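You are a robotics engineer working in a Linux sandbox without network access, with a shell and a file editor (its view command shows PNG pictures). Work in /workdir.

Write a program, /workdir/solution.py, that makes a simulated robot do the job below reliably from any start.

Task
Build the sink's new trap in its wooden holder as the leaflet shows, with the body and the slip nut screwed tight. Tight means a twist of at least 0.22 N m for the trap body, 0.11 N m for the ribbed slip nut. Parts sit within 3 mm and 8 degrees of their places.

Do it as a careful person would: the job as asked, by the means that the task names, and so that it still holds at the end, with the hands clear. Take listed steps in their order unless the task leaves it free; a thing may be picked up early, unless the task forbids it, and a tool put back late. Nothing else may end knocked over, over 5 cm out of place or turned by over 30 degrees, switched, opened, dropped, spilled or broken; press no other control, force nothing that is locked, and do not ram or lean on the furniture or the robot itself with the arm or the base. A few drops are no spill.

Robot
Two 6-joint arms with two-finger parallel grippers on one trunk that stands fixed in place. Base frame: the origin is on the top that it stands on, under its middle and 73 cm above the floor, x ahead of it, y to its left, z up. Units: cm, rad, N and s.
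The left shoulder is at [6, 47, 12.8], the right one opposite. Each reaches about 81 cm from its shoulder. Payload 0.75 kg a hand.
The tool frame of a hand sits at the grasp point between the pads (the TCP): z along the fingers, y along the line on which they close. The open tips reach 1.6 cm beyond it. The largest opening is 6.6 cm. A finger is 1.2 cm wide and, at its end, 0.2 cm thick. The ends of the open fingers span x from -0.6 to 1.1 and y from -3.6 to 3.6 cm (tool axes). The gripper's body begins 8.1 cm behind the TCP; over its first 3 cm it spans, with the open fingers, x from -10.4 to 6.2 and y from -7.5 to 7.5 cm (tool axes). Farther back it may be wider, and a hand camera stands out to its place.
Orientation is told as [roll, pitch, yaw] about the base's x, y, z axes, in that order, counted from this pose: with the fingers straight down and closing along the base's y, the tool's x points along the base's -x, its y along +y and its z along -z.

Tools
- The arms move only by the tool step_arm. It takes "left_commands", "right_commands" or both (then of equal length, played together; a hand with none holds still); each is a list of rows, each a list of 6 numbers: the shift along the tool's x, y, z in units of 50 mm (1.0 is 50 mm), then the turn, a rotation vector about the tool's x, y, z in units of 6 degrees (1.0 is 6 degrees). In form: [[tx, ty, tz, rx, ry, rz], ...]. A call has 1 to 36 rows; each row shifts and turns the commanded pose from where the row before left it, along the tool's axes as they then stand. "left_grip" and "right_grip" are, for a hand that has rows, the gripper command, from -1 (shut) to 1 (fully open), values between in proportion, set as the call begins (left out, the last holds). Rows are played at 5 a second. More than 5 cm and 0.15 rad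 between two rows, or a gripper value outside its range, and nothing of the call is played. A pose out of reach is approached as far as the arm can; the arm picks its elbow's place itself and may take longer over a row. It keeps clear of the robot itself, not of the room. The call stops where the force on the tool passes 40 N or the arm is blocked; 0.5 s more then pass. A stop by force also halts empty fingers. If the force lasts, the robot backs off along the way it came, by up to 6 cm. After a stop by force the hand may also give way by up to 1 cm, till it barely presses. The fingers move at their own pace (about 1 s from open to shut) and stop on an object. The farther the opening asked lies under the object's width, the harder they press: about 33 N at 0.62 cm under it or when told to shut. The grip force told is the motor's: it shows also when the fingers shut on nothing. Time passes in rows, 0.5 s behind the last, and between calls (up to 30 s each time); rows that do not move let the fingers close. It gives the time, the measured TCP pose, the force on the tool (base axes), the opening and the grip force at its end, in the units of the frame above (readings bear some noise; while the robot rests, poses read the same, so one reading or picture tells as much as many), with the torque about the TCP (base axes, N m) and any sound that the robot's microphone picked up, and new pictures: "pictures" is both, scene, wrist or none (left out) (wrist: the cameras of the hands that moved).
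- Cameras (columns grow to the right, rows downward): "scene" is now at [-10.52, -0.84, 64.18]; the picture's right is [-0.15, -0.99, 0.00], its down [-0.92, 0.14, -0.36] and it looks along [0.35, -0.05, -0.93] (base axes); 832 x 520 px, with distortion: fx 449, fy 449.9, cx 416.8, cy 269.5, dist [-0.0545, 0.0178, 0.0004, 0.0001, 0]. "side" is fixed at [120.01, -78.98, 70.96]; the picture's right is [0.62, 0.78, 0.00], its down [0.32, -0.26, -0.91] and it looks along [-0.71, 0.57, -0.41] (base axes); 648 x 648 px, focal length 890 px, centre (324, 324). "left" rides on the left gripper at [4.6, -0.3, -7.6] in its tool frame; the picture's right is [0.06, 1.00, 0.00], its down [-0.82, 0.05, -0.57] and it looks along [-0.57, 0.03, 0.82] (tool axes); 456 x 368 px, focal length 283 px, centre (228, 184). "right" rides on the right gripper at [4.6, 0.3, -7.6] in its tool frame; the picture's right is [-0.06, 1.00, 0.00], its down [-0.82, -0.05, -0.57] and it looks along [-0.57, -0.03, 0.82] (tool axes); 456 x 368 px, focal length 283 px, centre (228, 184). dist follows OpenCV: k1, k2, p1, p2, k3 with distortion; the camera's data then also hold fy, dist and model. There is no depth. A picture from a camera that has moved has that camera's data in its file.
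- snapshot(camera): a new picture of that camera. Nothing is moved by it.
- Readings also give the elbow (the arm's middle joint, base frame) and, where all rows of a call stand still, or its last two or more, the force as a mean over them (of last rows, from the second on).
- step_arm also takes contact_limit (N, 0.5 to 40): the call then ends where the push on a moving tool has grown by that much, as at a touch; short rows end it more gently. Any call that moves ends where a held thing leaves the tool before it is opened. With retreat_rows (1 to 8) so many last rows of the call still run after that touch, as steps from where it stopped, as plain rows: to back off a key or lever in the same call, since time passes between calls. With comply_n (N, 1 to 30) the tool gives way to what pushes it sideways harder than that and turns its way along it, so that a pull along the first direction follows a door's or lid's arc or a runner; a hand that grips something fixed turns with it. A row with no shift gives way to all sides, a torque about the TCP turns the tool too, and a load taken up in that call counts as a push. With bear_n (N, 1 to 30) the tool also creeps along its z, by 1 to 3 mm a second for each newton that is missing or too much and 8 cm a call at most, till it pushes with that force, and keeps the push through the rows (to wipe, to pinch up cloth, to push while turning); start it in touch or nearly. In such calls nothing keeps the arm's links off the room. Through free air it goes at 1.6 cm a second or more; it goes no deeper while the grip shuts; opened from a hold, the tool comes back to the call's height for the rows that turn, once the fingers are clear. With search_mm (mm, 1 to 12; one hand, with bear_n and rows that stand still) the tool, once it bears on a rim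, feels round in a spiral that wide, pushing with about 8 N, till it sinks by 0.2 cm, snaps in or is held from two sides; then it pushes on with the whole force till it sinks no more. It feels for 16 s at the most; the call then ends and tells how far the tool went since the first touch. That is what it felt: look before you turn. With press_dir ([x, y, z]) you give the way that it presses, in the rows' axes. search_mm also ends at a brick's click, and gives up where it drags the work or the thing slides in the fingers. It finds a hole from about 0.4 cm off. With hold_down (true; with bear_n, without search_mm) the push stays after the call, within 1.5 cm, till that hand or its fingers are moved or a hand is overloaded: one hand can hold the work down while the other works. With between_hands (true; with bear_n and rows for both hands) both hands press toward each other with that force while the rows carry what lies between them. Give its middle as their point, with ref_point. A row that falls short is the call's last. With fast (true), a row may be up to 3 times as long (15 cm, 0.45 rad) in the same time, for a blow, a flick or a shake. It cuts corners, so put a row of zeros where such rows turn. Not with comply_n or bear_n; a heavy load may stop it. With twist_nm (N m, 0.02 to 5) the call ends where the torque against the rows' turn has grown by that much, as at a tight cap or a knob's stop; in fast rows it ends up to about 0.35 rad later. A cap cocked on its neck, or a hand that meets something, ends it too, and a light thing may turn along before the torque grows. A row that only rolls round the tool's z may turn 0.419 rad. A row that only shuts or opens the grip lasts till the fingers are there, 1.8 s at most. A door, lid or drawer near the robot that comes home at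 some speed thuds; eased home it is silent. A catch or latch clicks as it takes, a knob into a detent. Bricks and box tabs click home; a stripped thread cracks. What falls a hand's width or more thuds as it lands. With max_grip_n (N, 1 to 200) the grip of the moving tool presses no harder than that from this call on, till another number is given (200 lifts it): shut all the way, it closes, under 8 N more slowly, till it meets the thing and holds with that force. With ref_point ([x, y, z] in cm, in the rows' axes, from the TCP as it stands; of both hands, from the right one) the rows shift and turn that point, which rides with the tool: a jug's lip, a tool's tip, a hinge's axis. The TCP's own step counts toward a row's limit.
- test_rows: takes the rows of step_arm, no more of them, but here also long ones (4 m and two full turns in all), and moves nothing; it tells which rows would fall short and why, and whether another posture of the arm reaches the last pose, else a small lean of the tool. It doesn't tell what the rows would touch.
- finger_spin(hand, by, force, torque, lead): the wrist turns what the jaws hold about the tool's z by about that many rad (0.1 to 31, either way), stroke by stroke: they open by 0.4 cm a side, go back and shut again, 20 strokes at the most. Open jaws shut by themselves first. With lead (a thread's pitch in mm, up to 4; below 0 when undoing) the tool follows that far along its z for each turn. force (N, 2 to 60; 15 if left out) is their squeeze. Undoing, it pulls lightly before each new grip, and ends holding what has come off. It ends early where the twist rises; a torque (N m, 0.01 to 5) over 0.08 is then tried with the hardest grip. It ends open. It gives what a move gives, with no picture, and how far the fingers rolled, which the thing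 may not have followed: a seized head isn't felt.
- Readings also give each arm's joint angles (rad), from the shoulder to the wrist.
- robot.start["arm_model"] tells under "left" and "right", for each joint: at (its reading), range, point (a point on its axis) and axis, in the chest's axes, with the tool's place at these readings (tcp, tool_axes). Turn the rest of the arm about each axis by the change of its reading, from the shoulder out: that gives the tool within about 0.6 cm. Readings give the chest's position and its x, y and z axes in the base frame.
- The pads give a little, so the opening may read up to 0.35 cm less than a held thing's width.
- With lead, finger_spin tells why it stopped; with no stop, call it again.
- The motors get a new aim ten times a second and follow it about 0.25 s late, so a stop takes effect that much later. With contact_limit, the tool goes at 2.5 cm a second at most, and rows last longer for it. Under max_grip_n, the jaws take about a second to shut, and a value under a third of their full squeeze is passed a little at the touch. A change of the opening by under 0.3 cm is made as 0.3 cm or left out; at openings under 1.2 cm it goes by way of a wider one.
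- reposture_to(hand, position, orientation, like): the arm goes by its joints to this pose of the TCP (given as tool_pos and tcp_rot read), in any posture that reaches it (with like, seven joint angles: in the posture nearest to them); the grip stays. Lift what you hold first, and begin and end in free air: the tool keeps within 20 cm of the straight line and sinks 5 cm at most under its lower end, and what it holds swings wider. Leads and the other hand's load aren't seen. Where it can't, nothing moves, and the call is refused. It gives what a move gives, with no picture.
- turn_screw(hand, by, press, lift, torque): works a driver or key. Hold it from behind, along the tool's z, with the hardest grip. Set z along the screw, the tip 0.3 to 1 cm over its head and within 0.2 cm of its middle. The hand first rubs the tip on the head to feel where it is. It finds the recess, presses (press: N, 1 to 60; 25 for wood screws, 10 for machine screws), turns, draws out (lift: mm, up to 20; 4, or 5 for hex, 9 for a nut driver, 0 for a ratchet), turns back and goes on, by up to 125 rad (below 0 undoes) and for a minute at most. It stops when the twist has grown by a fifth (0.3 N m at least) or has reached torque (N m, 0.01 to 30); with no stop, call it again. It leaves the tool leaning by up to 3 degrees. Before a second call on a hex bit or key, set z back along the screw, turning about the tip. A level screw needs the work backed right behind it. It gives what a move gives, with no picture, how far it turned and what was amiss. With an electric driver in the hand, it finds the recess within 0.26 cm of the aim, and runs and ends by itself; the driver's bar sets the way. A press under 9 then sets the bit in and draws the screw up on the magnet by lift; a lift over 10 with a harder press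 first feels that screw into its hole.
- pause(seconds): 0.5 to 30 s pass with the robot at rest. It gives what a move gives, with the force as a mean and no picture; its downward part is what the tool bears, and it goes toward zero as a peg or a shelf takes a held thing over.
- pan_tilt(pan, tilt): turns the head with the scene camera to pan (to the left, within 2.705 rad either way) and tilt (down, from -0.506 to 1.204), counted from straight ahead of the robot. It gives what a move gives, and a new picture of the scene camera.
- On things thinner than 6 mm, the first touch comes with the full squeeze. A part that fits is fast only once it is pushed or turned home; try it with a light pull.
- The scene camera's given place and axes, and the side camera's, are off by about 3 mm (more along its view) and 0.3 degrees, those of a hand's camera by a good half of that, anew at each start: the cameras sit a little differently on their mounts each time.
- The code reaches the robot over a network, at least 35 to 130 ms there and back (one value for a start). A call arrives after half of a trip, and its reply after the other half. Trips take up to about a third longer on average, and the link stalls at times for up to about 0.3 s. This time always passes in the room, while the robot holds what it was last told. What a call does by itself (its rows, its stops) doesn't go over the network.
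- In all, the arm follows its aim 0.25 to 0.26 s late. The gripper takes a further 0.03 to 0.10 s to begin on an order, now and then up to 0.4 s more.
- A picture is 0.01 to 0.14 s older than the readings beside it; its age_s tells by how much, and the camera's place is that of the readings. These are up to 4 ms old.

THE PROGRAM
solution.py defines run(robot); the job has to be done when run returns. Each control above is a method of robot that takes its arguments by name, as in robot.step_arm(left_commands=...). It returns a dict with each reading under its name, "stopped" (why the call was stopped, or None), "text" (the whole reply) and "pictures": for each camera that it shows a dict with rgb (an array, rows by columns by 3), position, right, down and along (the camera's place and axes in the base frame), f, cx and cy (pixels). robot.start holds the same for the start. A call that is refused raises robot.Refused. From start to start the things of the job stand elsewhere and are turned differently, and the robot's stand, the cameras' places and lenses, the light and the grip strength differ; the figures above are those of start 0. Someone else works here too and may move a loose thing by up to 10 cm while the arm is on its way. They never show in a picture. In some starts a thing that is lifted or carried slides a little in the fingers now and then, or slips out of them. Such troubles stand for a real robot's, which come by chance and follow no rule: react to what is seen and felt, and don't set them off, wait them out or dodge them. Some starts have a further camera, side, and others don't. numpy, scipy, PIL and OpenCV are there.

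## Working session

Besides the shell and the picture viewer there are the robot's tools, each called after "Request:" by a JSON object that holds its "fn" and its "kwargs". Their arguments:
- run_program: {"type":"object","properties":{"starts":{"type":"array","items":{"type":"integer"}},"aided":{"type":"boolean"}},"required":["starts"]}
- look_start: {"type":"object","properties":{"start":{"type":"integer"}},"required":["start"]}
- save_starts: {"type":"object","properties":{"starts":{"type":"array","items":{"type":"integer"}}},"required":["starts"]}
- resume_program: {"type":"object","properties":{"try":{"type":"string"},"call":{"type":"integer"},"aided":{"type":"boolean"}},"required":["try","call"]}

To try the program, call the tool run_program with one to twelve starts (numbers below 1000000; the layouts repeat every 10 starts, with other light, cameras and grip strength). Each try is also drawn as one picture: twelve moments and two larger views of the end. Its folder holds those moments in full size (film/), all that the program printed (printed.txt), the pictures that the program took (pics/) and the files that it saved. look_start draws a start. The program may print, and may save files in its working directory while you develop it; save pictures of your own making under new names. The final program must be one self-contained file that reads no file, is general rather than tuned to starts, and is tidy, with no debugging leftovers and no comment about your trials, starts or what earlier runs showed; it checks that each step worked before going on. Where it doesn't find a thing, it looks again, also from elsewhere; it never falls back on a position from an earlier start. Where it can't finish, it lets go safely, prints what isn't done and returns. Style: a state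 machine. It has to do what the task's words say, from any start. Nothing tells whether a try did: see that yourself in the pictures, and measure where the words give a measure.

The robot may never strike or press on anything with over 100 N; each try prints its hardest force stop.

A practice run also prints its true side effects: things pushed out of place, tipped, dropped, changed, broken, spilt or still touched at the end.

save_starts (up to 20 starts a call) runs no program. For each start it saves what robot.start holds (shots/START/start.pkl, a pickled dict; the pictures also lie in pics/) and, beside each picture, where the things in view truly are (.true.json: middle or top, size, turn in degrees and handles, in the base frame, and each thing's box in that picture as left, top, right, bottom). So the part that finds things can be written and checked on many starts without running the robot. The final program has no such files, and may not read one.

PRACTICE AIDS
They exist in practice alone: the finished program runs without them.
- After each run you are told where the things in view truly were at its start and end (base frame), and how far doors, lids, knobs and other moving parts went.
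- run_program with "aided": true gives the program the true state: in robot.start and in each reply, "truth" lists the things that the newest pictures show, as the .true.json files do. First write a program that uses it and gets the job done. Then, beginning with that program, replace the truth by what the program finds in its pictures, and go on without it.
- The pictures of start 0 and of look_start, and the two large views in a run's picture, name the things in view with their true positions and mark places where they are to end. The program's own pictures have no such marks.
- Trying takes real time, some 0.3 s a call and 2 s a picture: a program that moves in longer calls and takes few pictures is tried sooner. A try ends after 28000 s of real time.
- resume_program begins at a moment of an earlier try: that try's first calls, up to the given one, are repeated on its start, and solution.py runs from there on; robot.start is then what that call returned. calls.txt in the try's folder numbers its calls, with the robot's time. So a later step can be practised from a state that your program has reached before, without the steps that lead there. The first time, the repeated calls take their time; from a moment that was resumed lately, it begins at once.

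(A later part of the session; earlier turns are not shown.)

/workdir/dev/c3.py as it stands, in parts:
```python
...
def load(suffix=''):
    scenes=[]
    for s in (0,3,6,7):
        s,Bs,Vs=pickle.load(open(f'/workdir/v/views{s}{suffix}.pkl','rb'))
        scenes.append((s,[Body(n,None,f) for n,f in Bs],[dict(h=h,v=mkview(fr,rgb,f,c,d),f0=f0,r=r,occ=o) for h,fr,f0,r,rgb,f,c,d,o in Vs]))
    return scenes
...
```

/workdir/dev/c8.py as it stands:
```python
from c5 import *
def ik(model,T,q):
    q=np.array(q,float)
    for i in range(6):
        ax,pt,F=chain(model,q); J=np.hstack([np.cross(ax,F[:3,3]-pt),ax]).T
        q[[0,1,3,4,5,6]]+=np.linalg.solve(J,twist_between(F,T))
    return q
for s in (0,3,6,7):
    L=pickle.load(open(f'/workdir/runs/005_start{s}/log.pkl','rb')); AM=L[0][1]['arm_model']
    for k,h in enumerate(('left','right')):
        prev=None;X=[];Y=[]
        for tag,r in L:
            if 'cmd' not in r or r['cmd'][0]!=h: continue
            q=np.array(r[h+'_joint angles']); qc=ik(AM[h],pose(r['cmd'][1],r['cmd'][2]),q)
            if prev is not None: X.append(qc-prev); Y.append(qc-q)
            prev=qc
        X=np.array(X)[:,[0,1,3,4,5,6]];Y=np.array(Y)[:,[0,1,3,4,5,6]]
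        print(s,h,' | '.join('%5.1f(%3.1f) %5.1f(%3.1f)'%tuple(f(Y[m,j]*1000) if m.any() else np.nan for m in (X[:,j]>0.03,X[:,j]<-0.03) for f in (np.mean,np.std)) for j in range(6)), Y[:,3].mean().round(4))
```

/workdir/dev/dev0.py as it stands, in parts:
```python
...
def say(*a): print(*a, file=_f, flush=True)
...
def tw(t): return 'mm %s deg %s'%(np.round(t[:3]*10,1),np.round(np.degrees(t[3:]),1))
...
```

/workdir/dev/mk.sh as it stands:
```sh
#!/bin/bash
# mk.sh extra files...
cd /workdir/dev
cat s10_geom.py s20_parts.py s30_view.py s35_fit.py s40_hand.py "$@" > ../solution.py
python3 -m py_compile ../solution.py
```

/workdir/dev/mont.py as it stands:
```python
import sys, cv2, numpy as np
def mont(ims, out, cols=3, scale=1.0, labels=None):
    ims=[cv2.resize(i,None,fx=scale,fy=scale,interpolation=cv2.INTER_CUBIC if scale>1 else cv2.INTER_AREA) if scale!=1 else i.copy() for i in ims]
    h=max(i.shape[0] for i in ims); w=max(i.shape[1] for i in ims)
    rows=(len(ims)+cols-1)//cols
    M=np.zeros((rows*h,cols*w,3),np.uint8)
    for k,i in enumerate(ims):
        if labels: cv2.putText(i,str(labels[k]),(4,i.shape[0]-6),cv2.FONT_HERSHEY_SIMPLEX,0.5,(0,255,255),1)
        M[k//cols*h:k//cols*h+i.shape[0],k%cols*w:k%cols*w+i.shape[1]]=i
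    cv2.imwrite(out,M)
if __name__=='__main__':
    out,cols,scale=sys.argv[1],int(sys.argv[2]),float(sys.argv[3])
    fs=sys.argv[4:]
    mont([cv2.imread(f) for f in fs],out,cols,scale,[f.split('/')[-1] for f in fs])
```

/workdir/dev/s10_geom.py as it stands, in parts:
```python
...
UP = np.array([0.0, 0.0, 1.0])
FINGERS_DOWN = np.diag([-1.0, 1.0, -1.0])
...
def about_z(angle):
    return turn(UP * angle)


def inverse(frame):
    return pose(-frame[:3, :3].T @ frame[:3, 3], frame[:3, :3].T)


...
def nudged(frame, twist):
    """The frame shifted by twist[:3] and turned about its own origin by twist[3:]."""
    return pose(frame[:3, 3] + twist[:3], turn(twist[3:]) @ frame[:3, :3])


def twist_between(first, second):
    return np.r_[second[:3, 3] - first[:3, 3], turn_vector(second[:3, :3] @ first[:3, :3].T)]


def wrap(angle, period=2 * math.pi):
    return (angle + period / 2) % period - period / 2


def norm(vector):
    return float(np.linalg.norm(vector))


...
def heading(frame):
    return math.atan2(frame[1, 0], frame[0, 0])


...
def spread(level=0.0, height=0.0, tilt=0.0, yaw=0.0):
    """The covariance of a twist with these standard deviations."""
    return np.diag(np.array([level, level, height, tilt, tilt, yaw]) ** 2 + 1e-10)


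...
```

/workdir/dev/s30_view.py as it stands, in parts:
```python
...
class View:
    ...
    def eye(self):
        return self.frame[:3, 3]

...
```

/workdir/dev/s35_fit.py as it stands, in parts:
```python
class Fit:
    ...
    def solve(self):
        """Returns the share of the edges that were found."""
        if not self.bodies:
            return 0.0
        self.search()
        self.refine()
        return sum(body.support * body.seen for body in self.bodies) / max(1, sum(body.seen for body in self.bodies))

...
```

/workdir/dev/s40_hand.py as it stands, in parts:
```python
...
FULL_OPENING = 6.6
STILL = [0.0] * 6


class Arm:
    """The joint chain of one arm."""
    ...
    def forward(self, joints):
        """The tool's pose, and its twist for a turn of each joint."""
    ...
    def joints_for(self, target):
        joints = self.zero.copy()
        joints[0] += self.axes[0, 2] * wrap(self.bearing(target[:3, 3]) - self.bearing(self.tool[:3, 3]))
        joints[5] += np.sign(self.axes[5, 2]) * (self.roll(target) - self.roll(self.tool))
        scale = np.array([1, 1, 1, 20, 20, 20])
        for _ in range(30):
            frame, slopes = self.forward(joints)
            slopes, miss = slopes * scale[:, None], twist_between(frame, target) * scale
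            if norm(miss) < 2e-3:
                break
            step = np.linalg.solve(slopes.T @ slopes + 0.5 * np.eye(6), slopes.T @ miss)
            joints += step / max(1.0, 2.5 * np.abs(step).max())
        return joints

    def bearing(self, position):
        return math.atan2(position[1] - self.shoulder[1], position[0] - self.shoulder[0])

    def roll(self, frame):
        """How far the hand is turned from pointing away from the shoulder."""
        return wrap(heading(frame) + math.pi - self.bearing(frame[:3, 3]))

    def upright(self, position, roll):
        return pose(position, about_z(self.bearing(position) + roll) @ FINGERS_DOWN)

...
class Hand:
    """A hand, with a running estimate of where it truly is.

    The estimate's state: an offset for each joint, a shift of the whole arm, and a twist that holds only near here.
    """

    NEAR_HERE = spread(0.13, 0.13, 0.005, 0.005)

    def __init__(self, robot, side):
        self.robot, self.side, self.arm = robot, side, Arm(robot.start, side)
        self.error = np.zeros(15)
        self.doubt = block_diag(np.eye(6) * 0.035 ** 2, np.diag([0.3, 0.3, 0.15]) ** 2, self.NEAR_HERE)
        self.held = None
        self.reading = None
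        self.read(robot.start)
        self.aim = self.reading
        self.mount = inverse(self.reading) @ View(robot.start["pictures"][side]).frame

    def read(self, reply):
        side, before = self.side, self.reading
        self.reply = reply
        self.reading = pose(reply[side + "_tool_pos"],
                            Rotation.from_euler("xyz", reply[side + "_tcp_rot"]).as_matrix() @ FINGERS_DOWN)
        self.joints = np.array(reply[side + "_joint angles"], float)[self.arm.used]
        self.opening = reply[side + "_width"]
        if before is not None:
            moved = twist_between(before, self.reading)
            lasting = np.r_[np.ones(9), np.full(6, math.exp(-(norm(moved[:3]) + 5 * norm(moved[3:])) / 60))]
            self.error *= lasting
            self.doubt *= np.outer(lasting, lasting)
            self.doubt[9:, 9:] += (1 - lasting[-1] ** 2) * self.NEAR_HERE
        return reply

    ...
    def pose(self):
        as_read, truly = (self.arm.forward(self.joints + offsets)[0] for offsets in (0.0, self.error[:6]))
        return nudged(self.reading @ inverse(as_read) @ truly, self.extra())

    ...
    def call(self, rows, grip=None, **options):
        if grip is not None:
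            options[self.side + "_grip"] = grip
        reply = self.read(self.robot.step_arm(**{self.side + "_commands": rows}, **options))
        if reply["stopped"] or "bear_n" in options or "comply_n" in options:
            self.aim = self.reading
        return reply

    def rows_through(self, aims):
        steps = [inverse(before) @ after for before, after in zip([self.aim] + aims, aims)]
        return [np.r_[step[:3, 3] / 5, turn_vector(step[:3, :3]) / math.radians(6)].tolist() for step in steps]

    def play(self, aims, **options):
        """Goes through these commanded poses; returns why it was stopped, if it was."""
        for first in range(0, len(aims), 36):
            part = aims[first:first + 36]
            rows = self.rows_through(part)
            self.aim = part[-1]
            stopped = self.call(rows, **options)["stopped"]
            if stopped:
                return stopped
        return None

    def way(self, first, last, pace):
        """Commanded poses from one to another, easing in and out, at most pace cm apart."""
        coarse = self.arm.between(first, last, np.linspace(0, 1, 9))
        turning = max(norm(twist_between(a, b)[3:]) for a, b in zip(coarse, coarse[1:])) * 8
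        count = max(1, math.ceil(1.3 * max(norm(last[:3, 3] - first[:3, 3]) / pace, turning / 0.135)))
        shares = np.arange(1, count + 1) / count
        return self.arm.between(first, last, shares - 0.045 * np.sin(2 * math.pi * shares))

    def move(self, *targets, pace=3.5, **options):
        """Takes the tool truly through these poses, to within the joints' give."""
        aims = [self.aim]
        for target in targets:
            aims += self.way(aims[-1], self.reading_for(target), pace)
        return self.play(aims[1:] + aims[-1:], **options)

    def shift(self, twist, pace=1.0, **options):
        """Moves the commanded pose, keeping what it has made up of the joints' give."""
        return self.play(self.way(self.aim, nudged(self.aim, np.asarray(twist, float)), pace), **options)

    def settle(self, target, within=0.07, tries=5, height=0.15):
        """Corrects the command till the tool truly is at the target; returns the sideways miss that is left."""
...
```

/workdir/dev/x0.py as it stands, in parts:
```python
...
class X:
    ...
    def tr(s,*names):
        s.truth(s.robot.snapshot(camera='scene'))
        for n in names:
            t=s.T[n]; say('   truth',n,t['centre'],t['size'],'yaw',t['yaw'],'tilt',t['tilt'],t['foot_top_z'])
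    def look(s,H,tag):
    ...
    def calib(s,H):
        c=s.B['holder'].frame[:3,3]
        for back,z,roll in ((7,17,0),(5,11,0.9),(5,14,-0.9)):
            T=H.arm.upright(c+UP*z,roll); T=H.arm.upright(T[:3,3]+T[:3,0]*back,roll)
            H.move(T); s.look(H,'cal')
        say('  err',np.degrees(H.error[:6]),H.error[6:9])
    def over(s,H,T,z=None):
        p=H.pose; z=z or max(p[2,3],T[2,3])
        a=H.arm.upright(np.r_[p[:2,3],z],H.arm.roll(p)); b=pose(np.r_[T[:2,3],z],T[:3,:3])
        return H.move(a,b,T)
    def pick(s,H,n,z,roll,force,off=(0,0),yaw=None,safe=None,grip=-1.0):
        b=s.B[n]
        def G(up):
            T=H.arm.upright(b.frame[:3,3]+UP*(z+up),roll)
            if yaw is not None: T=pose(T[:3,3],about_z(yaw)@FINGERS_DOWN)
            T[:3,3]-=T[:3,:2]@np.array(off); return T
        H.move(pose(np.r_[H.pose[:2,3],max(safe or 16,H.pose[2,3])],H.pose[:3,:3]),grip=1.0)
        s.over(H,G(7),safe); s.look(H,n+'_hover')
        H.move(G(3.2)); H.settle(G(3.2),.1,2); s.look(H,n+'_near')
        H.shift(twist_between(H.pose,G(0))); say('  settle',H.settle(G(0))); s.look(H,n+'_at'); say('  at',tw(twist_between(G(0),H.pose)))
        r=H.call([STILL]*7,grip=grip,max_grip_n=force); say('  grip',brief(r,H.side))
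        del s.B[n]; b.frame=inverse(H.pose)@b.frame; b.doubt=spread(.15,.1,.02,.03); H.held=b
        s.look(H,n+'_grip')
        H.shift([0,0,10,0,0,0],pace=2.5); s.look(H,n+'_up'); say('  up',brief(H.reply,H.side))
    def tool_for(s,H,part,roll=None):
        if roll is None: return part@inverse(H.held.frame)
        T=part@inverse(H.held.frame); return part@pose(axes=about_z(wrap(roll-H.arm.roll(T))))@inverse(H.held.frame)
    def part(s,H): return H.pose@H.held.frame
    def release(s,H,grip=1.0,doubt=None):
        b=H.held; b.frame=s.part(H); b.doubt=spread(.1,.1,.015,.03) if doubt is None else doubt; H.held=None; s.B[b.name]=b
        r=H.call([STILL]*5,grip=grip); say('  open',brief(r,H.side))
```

View /workdir/v/a.png

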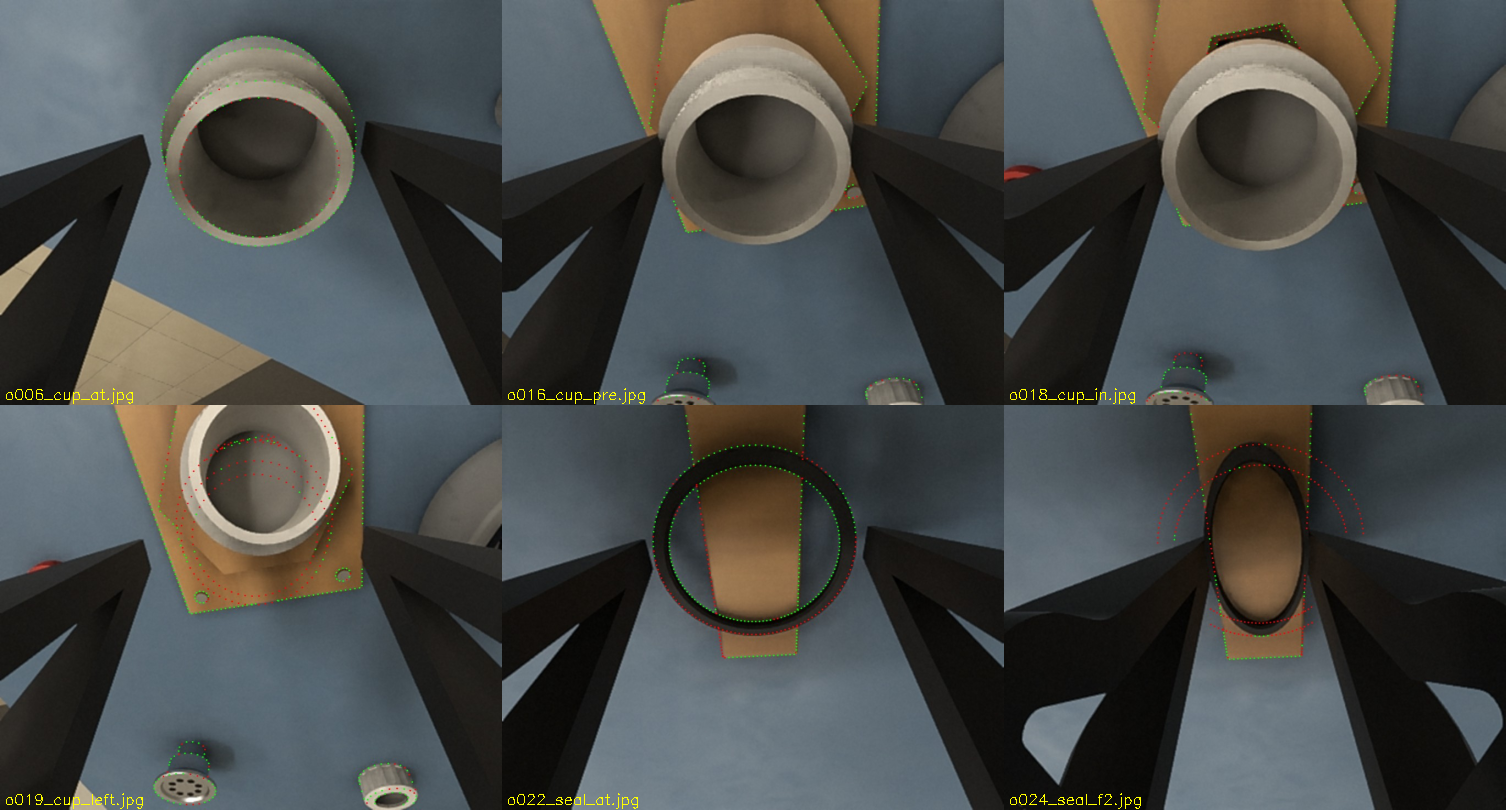

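```bash
cd /workdir/runs/009_start7; sed -n 28,48p calls.txt | cut -c1-330; cd ../../dev; python3 c8.py
```

```text
28 33.4 s snapshot
29 36.7 s step_arm
30 36.8 s snapshot
31 38.4 s step_arm
32 38.5 s snapshot
33 39.9 s step_arm
34 40.6 s step_arm
35 41.5 s step_arm
36 42.3 s step_arm
37 43.1 s step_arm
38 43.9 s step_arm
39 44.0 s snapshot
40 45.0 s step_arm
41 45.8 s step_arm
42 63.6 s step_arm
43 63.7 s snapshot
44 65.6 s step_arm
45 67.0 s step_arm
46 67.1 s snapshot
47 68.7 s step_arm
48 73.9 s step_arm
0 left   3.7(2.7)  -2.2(6.8) |   7.9(4.5)  -2.3(7.3) |   5.6(3.4) -10.9(5.8) |   nan(nan)   nan(nan) |   0.8(6.3)   1.8(3.2) |   4.4(8.7)  -4.4(3.7) 0.0054
0 right   1.8(1.6)  -3.3(8.6) |   9.7(2.9)  -0.9(7.7) |  -0.8(7.4) -14.2(3.5) |   nan(nan)   nan(nan) |   5.9(3.7)   0.6(4.9) |   2.8(2.1)  -7.1(9.0) 0.0059
3 left   0.7(2.7)  -6.5(4.6) |   3.4(5.3)  -6.6(8.6) |   4.1(4.8) -14.0(6.2) |   nan(nan)   nan(nan) |   4.1(2.0)   1.3(6.5) |  -0.3(3.6) -11.1(4.4) 0.0093
3 right   0.7(2.0)  -5.1(6.2) |   9.2(6.4)  -3.0(10.2) |   3.1(3.5)  -8.9(6.2) |   nan(nan)   nan(nan) |  -1.0(3.0)   2.0(3.8) |   1.5(5.3)  -9.7(5.8) 0.0081
6 left   4.7(2.6)  -7.5(2.4) |  -4.6(4.3) -13.9(9.3) |   5.8(5.8)  -7.2(6.7) |   nan(nan)   nan(nan) |  -3.2(5.3)  -3.5(4.1) |   0.4(2.6)  -9.7(5.2) 0.0094
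6 right   2.4(2.6)  -2.3(9.5) |  15.9(2.6)   4.8(7.5) |  -6.8(4.7) -19.9(2.9) |   nan(nan)   nan(nan) |   7.3(3.4)   6.0(2.6) |   3.1(2.3)  -2.8(11.2) 0.003
7 left   0.7(1.7)  -4.3(7.2) |   8.0(3.9)  -0.3(8.8) |  -3.6(8.6) -15.7(6.1) |   nan(nan)   nan(nan) |   9.3(5.2)   4.8(6.6) |   5.4(2.9)  -7.3(6.8) 0.0072
7 right   0.5(2.7)  -6.5(4.7) |   6.8(4.7)  -2.9(7.2) |   5.6(6.6)  -8.3(5.3) |   nan(nan)   nan(nan) |  -0.3(4.6)  -2.7(3.2) |  -0.6(4.0) -11.2(3.5) 0.0102
```

```bash
cd /workdir/dev; cat >> dev0.py <<'E'
class Rec:
    """records calls"""
    def __init__(s,robot): s._r=robot; s.start=robot.start; s.Refused=robot.Refused; s.log=[]
    def __getattr__(s,n):
        f=getattr(s._r,n)
        def g(**k):
            r=f(**k); s.log.append((n,k,{a:b for a,b in r.items() if a!='pictures'})); return r
        return g
    def dump(s,extra=None): _pk.dump(({k:v for k,v in s.start.items() if k!='pictures'},s.log,extra),open('rec.pkl','wb'))
E
cat > e2.py <<'E'
def run(robot):
    robot=Rec(robot); H=Hand(robot,'right'); rng=np.random.default_rng(1); D=[]
    L=Hand(robot,'left'); L.move(L.arm.upright(np.array([24,34,26.]),0))
    def note(t): D.append((t,H.aim.copy(),H.reading.copy(),H.joints.copy(),H.reply['right_wrist_force'],H.reply['right_ft_torque'],H.reply['time']))
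    for p in ([14,-5,14.],[15,-12,22.],[14,5,15.]):
        T=H.arm.upright(np.array(p),0); H.move(T); note('arrive')
        q0=H.arm.joints_for(H.aim); q=q0.copy()
        seq=[0]+[1]*10+[-1]*14+[1]*8+[0,0]+[3,-3,-3,3,6,-6]
        for d in seq:
            q=q+0.002*d; H.play([H.arm.forward(q)[0]]); note('j')
        for k in range(6):
            H.shift([0,0,-.3,0,0,0]); note('down')
    H.call([STILL]*3,bear_n=4); note('bear')
    robot.dump(D)
E
./mk.sh dev0.py x0.py e2.py
```

```text
(no output)
```

Request:
{"fn": "run_program", "kwargs": {"starts": [7]}}

```text
start 7: the program ran to its end; ended at 126 s after 146 calls; force stops 0; side effects: none; picture: runs/010_start7/film.png
truly, at the start (base frame, cm): trap cup middle [24.9, -27.8, 3.0], turned -67.0 degrees; black seal middle [15.0, -29.1, 1.4], turned 81.0 degrees; inlet pipe middle [16.8, -19.4, 3.8], turned -154.0 degrees; red washer middle [27.6, -0.7, 0.4], turned 39.0 degrees; steel waste fitting middle [24.5, 18.7, 2.0], turned 140.0 degrees; trap body middle [1.1, -12.8, 3.4], turned 167.0 degrees; ribbed slip nut middle [5.7, 27.2, 1.2], turned 89.0 degrees; seal rest middle [15.0, -29.1, 0.6], turned 81.0 degrees
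truly, at the end (base frame, cm): trap cup middle [24.9, -27.8, 3.0], turned -67.0 degrees; black seal middle [15.0, -29.1, 1.4], turned 81.0 degrees; inlet pipe middle [16.8, -19.4, 3.8], turned -154.0 degrees; red washer middle [27.6, -0.7, 0.4], turned 39.0 degrees; steel waste fitting middle [24.5, 18.7, 2.0], turned 140.0 degrees; trap body middle [1.1, -12.8, 3.4], turned 167.0 degrees; ribbed slip nut middle [5.7, 27.2, 1.2], turned 89.0 degrees; trap leaflet middle [-17.7, 3.1, 13.3], turned 95.0 degrees; seal rest middle [15.0, -29.1, 0.6], turned 81.0 degrees
```

```bash
cd /workdir/dev; cat > lib.py <<'E'
import pickle,sys,json,os,glob
_cwd=os.getcwd(); os.chdir('/workdir/v')
for f in ['s10_geom','s20_parts','s30_view','s35_fit','s40_hand','dev0']: exec(open('/workdir/dev/'+f+'.py').read())
os.chdir(_cwd)
from mont import mont
def tool_frame(r,h): return pose(r[h+'_tool_pos'],Rotation.from_euler('xyz',r[h+'_tcp_rot']).as_matrix()@FINGERS_DOWN)
E
cat > a1.py <<'E'
from lib import *
st,log,D=pickle.load(open('/workdir/runs/010_start7/rec.pkl','rb')); A=Arm(st,'right')
for t,aim,rd,q,F,T,tm in D[:49]+D[-8:]:
    qc=A.joints_for(aim)
    if t=='arrive': q0=qc; p0=aim
    print('%-6s'%t,'cmd %4.0f'%((qc-q0)[0]*1e3),'lag',' '.join('%4.0f'%x for x in (qc-q)*1e3),' got',' '.join('%4.0f'%x for x in (q-q0)*1e3),' pos',np.round((rd-p0)[:3,3]*10,1),F)
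E
python3 a1.py
```

```text
arrive cmd    0 lag   -1    2  -10   14   -1  -17  got    1   -2   10  -14    1   17  pos [ 1.7 -3.  -1.9] [-0.3, -5.9, -1.8]
j      cmd   -0 lag   -1    2   -8   14   -1  -17  got    1   -2    8  -14    1   17  pos [ 1.7 -2.8 -1.8] [-1.1, -5.8, -1.4]
j      cmd    2 lag    1    3   -6   16    0  -15  got    1   -1    8  -14    2   17  pos [ 1.8 -2.8 -2.4] [-1.0, -5.6, -1.8]
j      cmd    4 lag    1    3   -4   13    2  -11  got    3    1    8   -9    2   15  pos [-0.3 -2.5 -2.5] [-1.0, -2.7, 0.0]
j      cmd    6 lag    1    3   -2   15   -2   -9  got    5    3    8   -9    8   15  pos [-0.9 -3.2 -3.9] [-0.5, -3.4, 0.1]
j      cmd    8 lag   -0    3    0   17    2   -7  got    8    5    8   -9    6   15  pos [-2.6 -2.7 -3.9] [-0.5, 0.3, 1.2]
j      cmd   10 lag   -0    5    2   12    4   -5  got   10    5    8   -2    6   15  pos [-4.3 -2.3 -4.3] [0.2, -1.5, 0.9]
j      cmd   12 lag   -0    4    4   14   -1   -5  got   12    8    8   -2   13   17  pos [-5.8 -3.5 -6.1] [0.1, -0.9, 1.4]
j      cmd   14 lag   -1    4    6   16    1   -4  got   15   10    8   -2   13   18  pos [-7.1 -3.4 -6.5] [0.5, 0.0, 1.4]
j      cmd   16 lag   -1    4    6   18    0   -4  got   17   12   10   -2   16   20  pos [-8.2 -4.2 -7.8] [0.1, 0.7, 1.9]
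j      cmd   18 lag    1    1    8   13   -4   -2  got   17   17   10    5   22   20  pos [ -9.7  -5.  -10. ] [0.3, -1.3, 0.8]
j      cmd   20 lag    2    3    6   15    0   -2  got   18   17   14    5   20   22  pos [-10.3  -5.8 -11.3] [0.3, 0.8, 2.7]
j      cmd   18 lag   -2   -1    3   13   -4   -4  got   20   19   15    5   22   22  pos [-10.8  -6.4 -11.7] [0.1, -2.1, 0.0]
j      cmd   16 lag   -4   -3    1   11   -2   -6  got   20   19   15    5   18   22  pos [-10.7  -5.4 -12. ] [-0.9, -0.6, -0.1]
j      cmd   14 lag   -6   -5   -1    9   -4   -8  got   20   19   15    5   18   22  pos [-10.7  -5.4 -12. ] [0.4, 0.7, 0.1]
j      cmd   12 lag   -5   -7   -3    7    1  -10  got   17   19   15    5   11   22  pos [ -9.3  -4.6 -11.9] [-0.6, 0.1, -0.9]
j      cmd   10 lag   -3   -9   -5    7   -1   -8  got   13   19   15    3   11   18  pos [ -7.4  -4.8 -12. ] [-0.5, -1.5, -1.2]
j      cmd    8 lag   -5   -9   -6   13   -5  -10  got   13   17   14   -5   13   18  pos [ -5.6  -5.2 -11.5] [0.0, -2.7, -2.2]
j      cmd    6 lag   -7  -11   -8   11   -2  -12  got   13   17   14   -5    8   18  pos [ -5.3  -4.4 -11.7] [-0.2, -1.6, -1.5]
j      cmd    4 lag   -8  -13  -10   11   -4  -13  got   12   17   14   -7    8   17  pos [ -4.5  -4.  -11.4] [-0.1, -1.1, -2.4]
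j      cmd    2 lag   -8  -15  -10   11    3   -6  got   10   17   12   -9   -1    8  pos [ -3.1  -2.1 -10.7] [0.1, 2.2, -1.9]
j      cmd   -0 lag   -8  -17   -7    9   -4   -8  got    8   17    7   -9    4    8  pos [-2.  -2.4 -9.3] [-0.2, -1.6, -3.2]
j      cmd   -2 lag   -8  -19   -9    8   -1  -10  got    6   17    7  -10   -1    8  pos [-0.9 -1.3 -9. ] [-0.7, 0.5, -2.9]
j      cmd   -4 lag   -7  -19   -9    8    1   -8  got    3   15    5  -12   -5    4  pos [ 0.8 -0.3 -7.8] [-0.1, 1.8, -2.5]
j      cmd   -6 lag   -9  -19   -9   15   -1  -10  got    3   13    3  -21   -5    4  pos [ 3.  -0.5 -6.9] [-0.3, 0.8, -2.3]
j      cmd   -8 lag  -11  -20   -6   15   -5  -12  got    3   12   -2  -23   -3    4  pos [ 3.4  0.8 -4.5] [-0.3, 1.6, -2.2]
j      cmd   -6 lag   -5  -14   -4   11    0   -9  got   -1    8   -2  -17   -6    3  pos [ 3.6  1.3 -2.9] [-0.6, 2.7, -0.8]
j      cmd   -4 lag   -3  -12   -2   15   -1   -7  got   -1    8   -2  -19   -3    3  pos [ 3.8  0.8 -2.9] [-0.2, 0.4, -0.6]
j      cmd   -2 lag   -1  -10    0   17    1   -5  got   -1    8   -2  -19   -3    3  pos [ 3.8  0.9 -2.9] [0.6, 2.7, 0.7]
j      cmd   -0 lag    1   -8    0   12   -1   -3  got   -1    8   -0  -12    1    3  pos [ 2.7 -0.3 -3.1] [-0.1, 1.9, -0.2]
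j      cmd    2 lag    3   -6    2   14    1   -1  got   -1    8   -0  -12    1    3  pos [ 2.5 -0.4 -3.1] [0.8, 2.1, -0.1]
j      cmd    4 lag    1   -4    3   16    3    0  got    3    8    1  -12    1    4  pos [ 1.1 -0.6 -3.7] [1.8, 3.8, 1.1]
j      cmd    6 lag    3   -2    1   13    2    2  got    3    8    5   -7    4    4  pos [-0.5 -1.9 -4.6] [0.3, 0.9, 0.3]
j      cmd    8 lag    2   -0    3   17    0    2  got    6    8    5   -9    8    6  pos [-1.8 -2.3 -4.8] [1.0, 1.8, 2.1]
j      cmd    8 lag    2   -0    3   17    2    2  got    6    8    5   -9    6    6  pos [-2.  -2.2 -5. ] [0.9, 2.9, 1.3]
j      cmd    8 lag   -0   -0    1   17    2    2  got    8    8    7   -9    6    6  pos [-2.  -2.3 -5.1] [1.2, 2.7, 1.8]
j      cmd   14 lag    4    6    6   16    3   -1  got   10    8    8   -2   11   15  pos [-5.3 -3.5 -5.9] [0.8, 2.2, 2.3]
j      cmd    8 lag   -5   -0    0   10   -5  -10  got   13    8    8   -2   13   18  pos [-6.6 -3.5 -6.5] [0.6, -0.6, -0.7]
j      cmd    2 lag  -10   -6   -6   14    0  -16  got   12    8    8  -12    2   18  pos [-3.1 -2.4 -6.4] [-0.1, 0.7, -0.2]
j      cmd    8 lag   -4   -0    0   15    4   -9  got   12    8    8   -7    4   17  pos [-4.1 -2.3 -6.4] [1.3, 0.7, 1.4]
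j      cmd   20 lag   -0    8    3   18    2   -2  got   20   12   17    2   18   22  pos [-10.2  -6.4  -9.9] [1.4, 0.4, 1.8]
j      cmd    8 lag   -9   -4   -9   15   -3  -14  got   17   12   17   -7   11   22  pos [ -7.   -5.6 -10.3] [-0.8, -3.0, -1.0]
down   cmd    8 lag   -9   -2   -2   17   -2  -14  got   17   12   17   -9    1   22  pos [ -6.4  -3.6 -10.3] [-0.9, 0.2, -0.5]
down   cmd    8 lag   -9    1    5   17   -2  -14  got   17   12   17   -9   -8   22  pos [ -6.1  -2.1 -10.4] [-0.2, 3.1, 1.5]
down   cmd    8 lag   -9    3    1   17    1  -14  got   17   12   28   -9  -20   22  pos [ -6.   -1.7 -12.9] [-0.2, 1.6, 2.1]
down   cmd    8 lag   -9    5    7   17   -1  -14  got   17   13   28   -9  -27   22  pos [ -5.6  -0.7 -13.9] [-0.5, 1.0, 2.2]
down   cmd    8 lag   -7    3    9   17   -1  -14  got   15   17   33   -9  -36   22  pos [ -5.   -0.6 -17. ] [-0.2, 1.0, 1.9]
down   cmd    8 lag   -7    3   10   17   -4  -14  got   15   20   38   -9  -43   22  pos [ -4.9  -0.9 -19.6] [0.2, 1.4, 1.6]
arrive cmd    0 lag   -7  -16    3    9   -0   -3  got    7   16   -3   -9    0    3  pos [-0.6  2.4 -5.4] [0.2, 2.1, -1.2]
j      cmd  107 lag   -7  -16   15   11  -12   -7  got  114  656 -720   -3  101   15  pos [-17.1 168.5 -81.1] [0.5, 2.4, 1.0]
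down   cmd  107 lag   -7  -17   16   11   -9   -7  got  114  656 -710   -3   87   15  pos [-16.9 169.6 -83.6] [1.9, 8.6, 1.8]
down   cmd  107 lag   -5  -17   18   11  -10   -7  got  112  656 -701   -3   78   15  pos [-16.6 169.8 -86.4] [1.1, 7.8, 1.8]
down   cmd  107 lag   -5  -17   17   11   -6   -7  got  112  656 -690   -3   64   15  pos [-16.7 170.  -89.9] [0.6, 7.7, 2.0]
down   cmd  107 lag   -5  -17   17   11   -7   -7  got  112  656 -680   -3   55   15  pos [-16.5 169.8 -92.7] [1.3, 7.7, 1.6]
down   cmd  107 lag   -5  -17   16   11   -7   -7  got  112  656 -669   -3   45   15  pos [-16.5 169.4 -96. ] [0.4, 7.2, 1.2]
down   cmd  107 lag   -5  -17   18   11   -8   -7  got  112  656 -662   -3   36   15  pos [-16.1 170.5 -97.8] [1.9, 5.9, 2.0]
bear   cmd  111 lag   -0   -0   -1    1    0    1  got  112  656 -636   -3   10   13  pos [ -16.1  169.9 -105.5] [0.0, 2.9, 0.2]
```

```bash
cd /workdir/dev; cat > a2.py <<'E'
from lib import *
st,log,D=pickle.load(open('/workdir/runs/010_start7/rec.pkl','rb')); A=Arm(st,'right')
G=[];cur=None
for t,aim,rd,q,F,T,tm in D[:-1]:
    if t=='arrive': G.append([])
    J=A.forward(q)[1]; tau=J.T@np.r_[np.array(F)/100,T]
    G[-1].append(np.r_[A.joints_for(aim)-q,tau,q])
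for g in G:
    g=np.array(g); out=[]
    for j in range(6):
        k,c=np.polyfit(g[:,j],g[:,6+j],1); up=np.diff(g[:,12+j])>0.001; dn=np.diff(g[:,12+j])<-0.001
        out.append('k%5.0f zero%4.0f hi%4.0f lo%4.0f'%(k,-c/k*1e3,np.median(g[1:,j][up])*1e3,np.median(g[1:,j][dn])*1e3))
    print(' | '.join(out))
# all earlier free-air data: torque vs lag
for s in (0,3,6,7):
    L=pickle.load(open(f'/workdir/runs/005_start{s}/log.pkl','rb'))
    for h in ('left','right'):
        A=Arm(L[0][1],h); X=[];prev=None
        for tag,r in L:
            if 'cmd' not in r or r['cmd'][0]!=h or r['stopped']: continue
            q=np.array(r[h+'_joint angles'])[A.used]; qc=A.joints_for(pose(r['cmd'][1],r['cmd'][2]))
            if abs(qc-q).max()>0.05: continue
            X.append(np.r_[qc-q,A.forward(q)[1].T@np.r_[np.array(r[h+'_wrist_force'])/100,r[h+'_ft_torque']]])
        X=np.array(X); print(s,h,' | '.join('k%5.0f zero%4.0f r%5.2f'%(k,-c/k*1e3,np.corrcoef(X[:,j],X[:,6+j])[0,1]) for j in range(6) for k,c in [np.polyfit(X[:,j],X[:,6+j],1)]))
E
python3 a2.py
```

```text
k  -20 zero  -4 hi  -0 lo  -7 | k  -69 zero  -3 hi   3 lo -19 | k -119 zero  -1 hi   5 lo  -8 | k   -9 zero  17 hi  13 lo  14 | k  -59 zero  -0 hi  -1 lo  -0 | k   -8 zero  -6 hi  -3 lo  -8
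k  -25 zero  -6 hi  -3 lo -10 | k  -65 zero  -3 hi   4 lo -12 | k  -80 zero  -3 hi   6 lo  -8 | k  -30 zero  12 hi  12 lo  13 | k   -8 zero -30 hi   1 lo   2 | k   -8 zero  -4 hi   0 lo  -9
k  -29 zero  -4 hi   1 lo  -7 | k  -16 zero -24 hi  -4 lo -26 | k -104 zero  13 hi  18 lo  15 | k   -2 zero  19 hi  14 lo  15 | k  -33 zero -16 hi -11 lo  -9 | k  -10 zero  -0 hi   5 lo  -5
0 left k  -16 zero  -3 r-0.39 | k    9 zero -15 r 0.17 | k -140 zero  -2 r-0.83 | k  -11 zero   6 r-0.29 | k  -38 zero   7 r-0.19 | k   -5 zero   4 r-0.55
0 right k   -4 zero -13 r-0.18 | k   12 zero -11 r 0.30 | k -137 zero  -6 r-0.83 | k   -9 zero   2 r-0.41 | k  -71 zero   5 r-0.35 | k   -4 zero  -3 r-0.54
3 left k  -14 zero  -3 r-0.32 | k   11 zero -24 r 0.21 | k -128 zero  -4 r-0.79 | k  -12 zero  11 r-0.30 | k   16 zero   2 r 0.07 | k   -6 zero  -7 r-0.69
3 right k   -6 zero   9 r-0.17 | k   12 zero -13 r 0.34 | k -155 zero  -3 r-0.74 | k   -9 zero  13 r-0.38 | k  -63 zero  -0 r-0.20 | k   -6 zero  -6 r-0.69
6 left k  -27 zero  -2 r-0.61 | k    9 zero -18 r 0.18 | k -144 zero  -1 r-0.80 | k   -8 zero   6 r-0.14 | k  -13 zero -13 r-0.06 | k   -5 zero  -4 r-0.71
6 right k  -12 zero   1 r-0.33 | k   -4 zero 122 r-0.06 | k -149 zero -11 r-0.72 | k  -17 zero   5 r-0.60 | k  -82 zero  11 r-0.28 | k   -3 zero  -5 r-0.28
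7 left k  -25 zero  -4 r-0.56 | k   10 zero  -8 r 0.26 | k -110 zero  -7 r-0.71 | k  -14 zero   6 r-0.34 | k    1 zero-213 r 0.01 | k   -7 zero  -2 r-0.73
7 right k  -13 zero  -2 r-0.32 | k   22 zero -10 r 0.50 | k -152 zero   1 r-0.82 | k  -11 zero  11 r-0.29 | k  -73 zero  -1 r-0.28 | k  -10 zero  -4 r-0.84
```

```bash
cd /workdir/dev; cat > e3.py <<'E'
def run(robot):
    robot=Rec(robot); H=Hand(robot,'right'); D=[]
    L=Hand(robot,'left'); L.move(L.arm.upright(np.array([24,34,26.]),0))
    def note(t): D.append((t,H.aim.copy(),H.reading.copy(),H.joints.copy(),H.reply['right_wrist_force'],H.reply['right_ft_torque'],H.reply['time']))
    for p in ([24,-12,3.],[18,7,3.]):
        p=np.array(p); H.move(H.arm.upright(p+UP*12,0),grip=-1.0)
        H.move(H.arm.upright(p,0)); note('arrive')
        for k in range(14):
            H.play([nudged(H.aim,np.array([0,0,-.3,0,0,0]))]*3); note('down')
            if H.reply['right_wrist_force'][2]>22: break
        robot.pause(seconds=3); H.call([STILL]*2); note('pause')
        H.move(H.arm.upright(p+UP*12,0))
    robot.dump(D)
E
./mk.sh dev0.py x0.py e3.py
```

```text
(no output)
```

Request:
{"fn": "run_program", "kwargs": {"starts": [7]}}

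```text
start 7: the program ran to its end; ended at 53 s after 34 calls; force stops 0; side effects: none; picture: runs/011_start7/film.png
truly, at the start (base frame, cm): trap cup middle [24.9, -27.8, 3.0], turned -67.0 degrees; black seal middle [15.0, -29.1, 1.4], turned 81.0 degrees; inlet pipe middle [16.8, -19.4, 3.8], turned -154.0 degrees; red washer middle [27.6, -0.7, 0.4], turned 39.0 degrees; steel waste fitting middle [24.5, 18.7, 2.0], turned 140.0 degrees; trap body middle [1.1, -12.8, 3.4], turned 167.0 degrees; ribbed slip nut middle [5.7, 27.2, 1.2], turned 89.0 degrees; seal rest middle [15.0, -29.1, 0.6], turned 81.0 degrees
truly, at the end (base frame, cm): trap cup middle [24.9, -27.8, 3.0], turned -67.0 degrees; black seal middle [15.0, -29.1, 1.4], turned 81.0 degrees; inlet pipe middle [16.8, -19.4, 3.8], turned -154.0 degrees; red washer middle [27.6, -0.7, 0.4], turned 39.0 degrees; steel waste fitting middle [24.5, 18.7, 2.0], turned 140.0 degrees; trap body middle [1.1, -12.8, 3.4], turned 167.0 degrees; ribbed slip nut middle [5.7, 27.2, 1.2], turned 89.0 degrees; trap leaflet middle [-17.7, 3.1, 13.3], turned 95.0 degrees; seal rest middle [15.0, -29.1, 0.6], turned 81.0 degrees
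```

```bash
cd /workdir/dev; cat > a3.py <<'E'
from lib import *
st,log,D=pickle.load(open(sorted(glob.glob('/workdir/runs/*/rec.pkl'))[-1],'rb')); A=Arm(st,'right')
for t,aim,rd,q,F,T,tm in D:
    qc=A.joints_for(aim); tau=A.forward(q)[1].T@np.r_[np.array(F)/100,T]
    if t=='arrive': q0=qc; p0=aim
    print('%-6s'%t,'cmd %4.0f'%((aim-p0)[2,3]*10),'lag',' '.join('%4.0f'%x for x in (qc-q)*1e3),' tau',' '.join('%5.2f'%x for x in tau),' pos',np.round((rd-p0)[:3,3]*10,1),F)
E
python3 a3.py
```

```text
arrive cmd    0 lag   -2    7   10   10   -3  -11  tau  0.07 -0.82 -0.50  0.11  0.05  0.05  pos [2.6 2.7 5.4] [-0.3, 0.1, 2.2]
down   cmd   -3 lag   -2    6    9   10   -3  -11  tau  0.02 -0.81 -0.78  0.13 -0.12  0.09  pos [2.5 2.7 1.9] [0.2, 1.0, 2.0]
down   cmd   -6 lag   -2    7   10   12   -2  -11  tau -0.16 -1.13 -1.00  0.06 -0.17  0.09  pos [ 2.7  2.7 -1.5] [0.6, 0.8, 2.7]
down   cmd   -9 lag   -2    5   11   12    0  -11  tau  0.49 -1.13 -1.08  0.32 -0.19  0.09  pos [ 2.9  3.  -4.8] [-0.7, 1.8, 2.7]
down   cmd  -12 lag   -2    6   11   12   -3  -11  tau -0.15 -0.60 -0.56 -0.02 -0.07  0.03  pos [ 2.7  2.7 -7.2] [0.6, 0.5, 1.5]
down   cmd  -15 lag   -2    8   10   12   -3  -11  tau -0.05 -1.06 -1.05  0.02 -0.20  0.02  pos [ 2.3  2.6 -9.8] [0.7, 1.2, 2.5]
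down   cmd  -18 lag   -2    6   11   12   -4  -11  tau -0.12 -1.04 -0.79 -0.02 -0.06  0.02  pos [  2.8   3.  -13.1] [0.5, 0.4, 2.6]
down   cmd  -21 lag   -2   12   12   12  -11  -11  tau -0.07 -4.21 -2.30  0.01  0.28  0.05  pos [  2.7   2.9 -13.6] [-0.3, -0.7, 11.2]
down   cmd  -24 lag   -2   18   15   12  -17  -11  tau -0.20 -5.97 -2.83 -0.02  0.72  0.06  pos [  2.7   2.9 -13.6] [-0.8, -2.3, 16.4]
down   cmd  -27 lag   -2   25   15   12  -23  -11  tau  0.06 -7.32 -3.14  0.02  1.15  0.03  pos [  2.7   2.8 -13.6] [-2.0, -3.4, 20.6]
down   cmd  -30 lag   -2   33   16   12  -29  -11  tau  0.15 -9.41 -3.50  0.12  1.82  0.05  pos [  2.7   2.8 -13.6] [-3.6, -5.8, 27.0]
pause  cmd  -30 lag   -2   33   15   12  -27  -11  tau -0.06 -9.09 -3.30 -0.03  1.86  0.00  pos [  2.7   2.8 -13.6] [-3.0, -6.1, 26.3]
arrive cmd    0 lag    1    4    5   10    0   -1  tau  0.06 -0.92 -0.92  0.07 -0.38  0.05  pos [3.1 0.7 3.2] [0.3, 2.2, 1.4]
down   cmd   -3 lag    1    2    6   10   -0   -1  tau  0.43 -1.07 -0.46  0.18  0.13  0.03  pos [ 3.3  0.7 -0.2] [-0.9, -0.2, 2.1]
down   cmd   -6 lag    1    2    7   10   -3   -1  tau -0.06 -0.84 -0.44 -0.03  0.03  0.02  pos [ 3.2  0.9 -2.3] [0.1, 0.1, 1.6]
down   cmd   -9 lag    1    1    8   10   -1   -1  tau -0.10 -0.81 -0.49 -0.03 -0.02  0.04  pos [ 3.2  0.9 -5.8] [0.2, 0.4, 1.5]
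down   cmd  -12 lag    1    3    7   10   -2   -1  tau -0.23 -0.94 -0.73 -0.03 -0.17  0.05  pos [ 3.1  1.2 -8.5] [0.6, 1.2, 1.6]
down   cmd  -15 lag    1    3    8   10   -1   -1  tau -0.02 -0.84 -0.47  0.00  0.02 -0.00  pos [  3.2   1.3 -11.5] [0.1, 0.3, 1.6]
down   cmd  -18 lag    1    4    8   10   -2   -1  tau  0.14 -3.41 -2.07  0.09 -0.21  0.04  pos [  3.2   1.5 -13.5] [0.0, 1.5, 6.0]
down   cmd  -21 lag    1    8   11   10  -10   -1  tau  0.09 -5.11 -2.56  0.05  0.18  0.04  pos [  3.2   1.5 -13.6] [-0.3, -0.3, 9.5]
down   cmd  -24 lag    1   11   15   10  -17   -1  tau  0.28 -5.88 -1.70  0.13  1.34  0.03  pos [  3.2   1.5 -13.6] [-2.0, -6.3, 12.0]
down   cmd  -27 lag    1   17   15   10  -21   -1  tau  0.19 -7.80 -3.83  0.08  0.40  0.05  pos [  3.2   1.5 -13.6] [-0.6, -0.7, 14.7]
down   cmd  -30 lag    1   22   17   10  -24   -1  tau  0.22 -9.34 -4.17  0.08  0.87  0.03  pos [  3.2   1.5 -13.6] [-1.1, -2.8, 18.0]
down   cmd  -33 lag    1   26   17   10  -30   -1  tau -0.31 -9.96 -3.98 -0.12  1.38 -0.00  pos [  3.2   1.4 -13.6] [-0.6, -5.2, 19.7]
down   cmd  -36 lag    1   33   16   10  -31   -1  tau  0.11 -10.78 -3.78  0.02  2.06  0.02  pos [  3.2   1.4 -13.6] [-2.0, -7.7, 22.0]
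down   cmd  -39 lag    1   37   17   10  -37   -1  tau  0.53 -12.44 -4.56  0.20  2.18  0.02  pos [  3.2   1.4 -13.6] [-2.8, -7.8, 25.2]
pause  cmd  -39 lag    1   37   16   10  -36   -1  tau  0.44 -11.99 -4.00  0.13  2.49 -0.02  pos [  3.2   1.4 -13.6] [-2.9, -9.3, 24.7]
```

```bash
cd /workdir/dev; python3 - <<'E'
p='s40_hand.py'; s=open(p).read()
s=s.replace('''    NEAR_HERE = spread(0.13, 0.13, 0.005, 0.005)
''','''    NEAR_HERE = spread(0.13, 0.13, 0.005, 0.005)
    SLACK = np.array([0.0035, 0.008, 0.006, 0.001, 0.001, 0.003])
''')
s=s.replace('''        self.held = None
        self.reading = None
''','''        self.held = None
        self.reading = None
        self.taken_up = np.zeros(6)
''')
s=s.replace('''        self.opening = reply[side + "_width"]
''','''        self.opening = reply[side + "_width"]
        self.force = np.array(reply.get(side + "_mean force", reply[side + "_wrist_force"]), float)
''')
s=s.replace('''            rows = self.rows_through(part)
            self.aim = part[-1]
            stopped = self.call(rows, **options)["stopped"]
            if stopped:
''','''            rows = self.rows_through(part)
            steps = [twist_between(before, after) for before, after in zip([self.aim] + part, part)]
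            self.aim = part[-1]
            stopped = self.call(rows, **options)["stopped"]
            for step in steps[-8:]:
                self.taken_up = np.clip(self.taken_up + self.joint_step(step), -self.SLACK, self.SLACK)
            if stopped:
''')
i=s.index('    def shift(self')
s=s[:i]+'''    def joint_step(self, twist):
        slopes = self.arm.forward(self.joints + self.error[:6])[1] * TURN_WEIGHT[:, None]
        return np.linalg.solve(slopes.T @ slopes + 0.05 * np.eye(6), slopes.T @ (twist * TURN_WEIGHT))

    def shift(self, twist, pace=1.0, **options):
        """Moves the tool by a small twist; a joint that has to reverse gets its slack on top."""
        step = self.joint_step(np.asarray(twist, float))
        step += np.where(np.abs(step) > 0.001, self.SLACK * np.sign(step) - self.taken_up, 0.0)
        joints = self.arm.joints_for(self.aim)
        before, after = (self.arm.forward(joints + change)[0] for change in (0.0, step))
        aims = self.way(self.aim, self.aim @ inverse(before) @ after, pace)
        return self.play(aims + aims[-1:], **options)

    def miss(self, target):
        """The twist to the target, without a turn too small for the wrist's joints to make."""
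        miss = twist_between(self.pose, target)
        return np.r_[miss[:3], miss[3:] * (norm(miss[3:]) > 0.007)]

    def sink(self, target, step):
        """One step down that also puts the tool sideways right."""
        miss = self.miss(target)
        return self.shift(np.r_[miss[:2], -step, miss[3:]])

    def lower_to(self, target, within=0.06):
        """Comes straight down to the target in shrinking steps, so that no joint has to reverse on the way."""
        for _ in range(10):
            miss = self.miss(target)
            if miss[2] > -0.12 and norm(miss[:2]) < within or miss[2] > 0.15:
                break
            if self.sink(target, max(0.05, -miss[2] * (0.7 if miss[2] < -0.5 else 0.9 if norm(miss[:2]) < within else 0.5))):
                break
        return self.miss(target)


'''
s=s.replace('''STILL = [0.0] * 6
''','''STILL = [0.0] * 6
TURN_WEIGHT = np.array([1.0, 1.0, 1.0, 20.0, 20.0, 20.0])
''')
s=s.replace('''        scale = np.array([1, 1, 1, 20, 20, 20])
''','').replace('slopes * scale[:, None], twist_between(frame, target) * scale','slopes * TURN_WEIGHT[:, None], twist_between(frame, target) * TURN_WEIGHT')
open(p,'w').write(s)
p='x0.py'; s=open(p).read()
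s=s.replace("H.move(G(3.2)); H.settle(G(3.2),.1,2); s.look(H,n+'_near')","H.move(G(3.5)); s.look(H,n+'_near')")
s=s.replace("H.shift(twist_between(H.pose,G(0))); say('  settle',H.settle(G(0))); s.look","H.lower_to(G(0),.1); s.look")
s=s.replace("H.shift([0,0,10,0,0,0],pace=2.5)","s.up(H,10)")
s+='''    def up(s,H,d,**k): return H.move(nudged(H.pose,np.array([0,0,d,0,0,0.])),pace=2.5,**k)
    def trace(s,H,seat,tag): say('   ',tag,tw(twist_between(seat,s.part(H))*[1,1,1,1,1,0]),'F',H.force,H.reply['stopped'] or '')
    def push(s,H,T,seat,depth,fmax,step=0.15):
        for k in range(30):
            H.sink(T,step) if H.force[2]<6 else H.shift([0,0,-step,0,0,0]); s.trace(H,seat,'in')
            if H.force[2]>fmax or (s.part(H)-seat)[2,3]<depth: break
'''
open(p,'w').write(s)
E
cat > e1.py <<'E'
def run(robot):
    x=X(robot,7); H=x.H['right']; x.calib(H); hd=x.B['holder']
    x.pick(H,'cup',6.0,0.0,200,off=(0.25,0))
    seat=hd.frame@pose((0,0,0.56))
    def tgt(up):
        c=[x.tool_for(H,seat@pose((0,0,up),about_z(k*math.pi/3))) for k in range(6)]
        return min(c,key=lambda T:abs(H.arm.roll(T)))
    x.over(H,tgt(4.5),17); x.look(H,'cup_over')
    H.lower_to(tgt(2.3)); x.trace(H,seat,'low'); x.look(H,'cup_pre'); H.lower_to(tgt(1.8)); x.trace(H,seat,'low')
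    x.push(H,tgt(0),seat,-1,9,0.25)
    x.look(H,'cup_in'); x.trace(H,seat,'end')
    x.release(H); x.up(H,5); x.look(H,'cup_left'); say('cup',tw(twist_between(seat,x.B['cup'].frame)))
    x.up(H,5)
    rest=x.B.get('rest'); a=heading(rest.frame)
    yaw=min([a+math.pi/2,a-math.pi/2],key=lambda y:abs(wrap(y-H.arm.bearing(rest.frame[:3,3]))))
    x.pick(H,'seal',1.5,0,200,off=(0.35,0),yaw=yaw,grip=5.55/3.3-1)
    seat=x.B['cup'].frame@pose((0,0,4.6))
    tgt=lambda up:x.tool_for(H,seat@pose((0,0,up)),0.0)
    x.over(H,tgt(4.5),17); x.look(H,'seal_over'); seat=x.B['cup'].frame@pose((0,0,4.6))
    H.lower_to(tgt(2.3)); x.trace(H,seat,'low'); x.look(H,'seal_pre');  seat=x.B['cup'].frame@pose((0,0,4.6)); H.lower_to(tgt(1.7)); x.trace(H,seat,'low')
    for d in (1.3,0.9,0.5):
        x.push(H,tgt(0),seat,d,9); x.look(H,'seal_in'); x.tr('seal')
    x.release(H); x.look(H,'seal_open'); x.up(H,5); x.look(H,'seal_left')
    x.tr('cup','seal')
E
./mk.sh dev0.py x0.py e1.py
```

```text
(no output)
```

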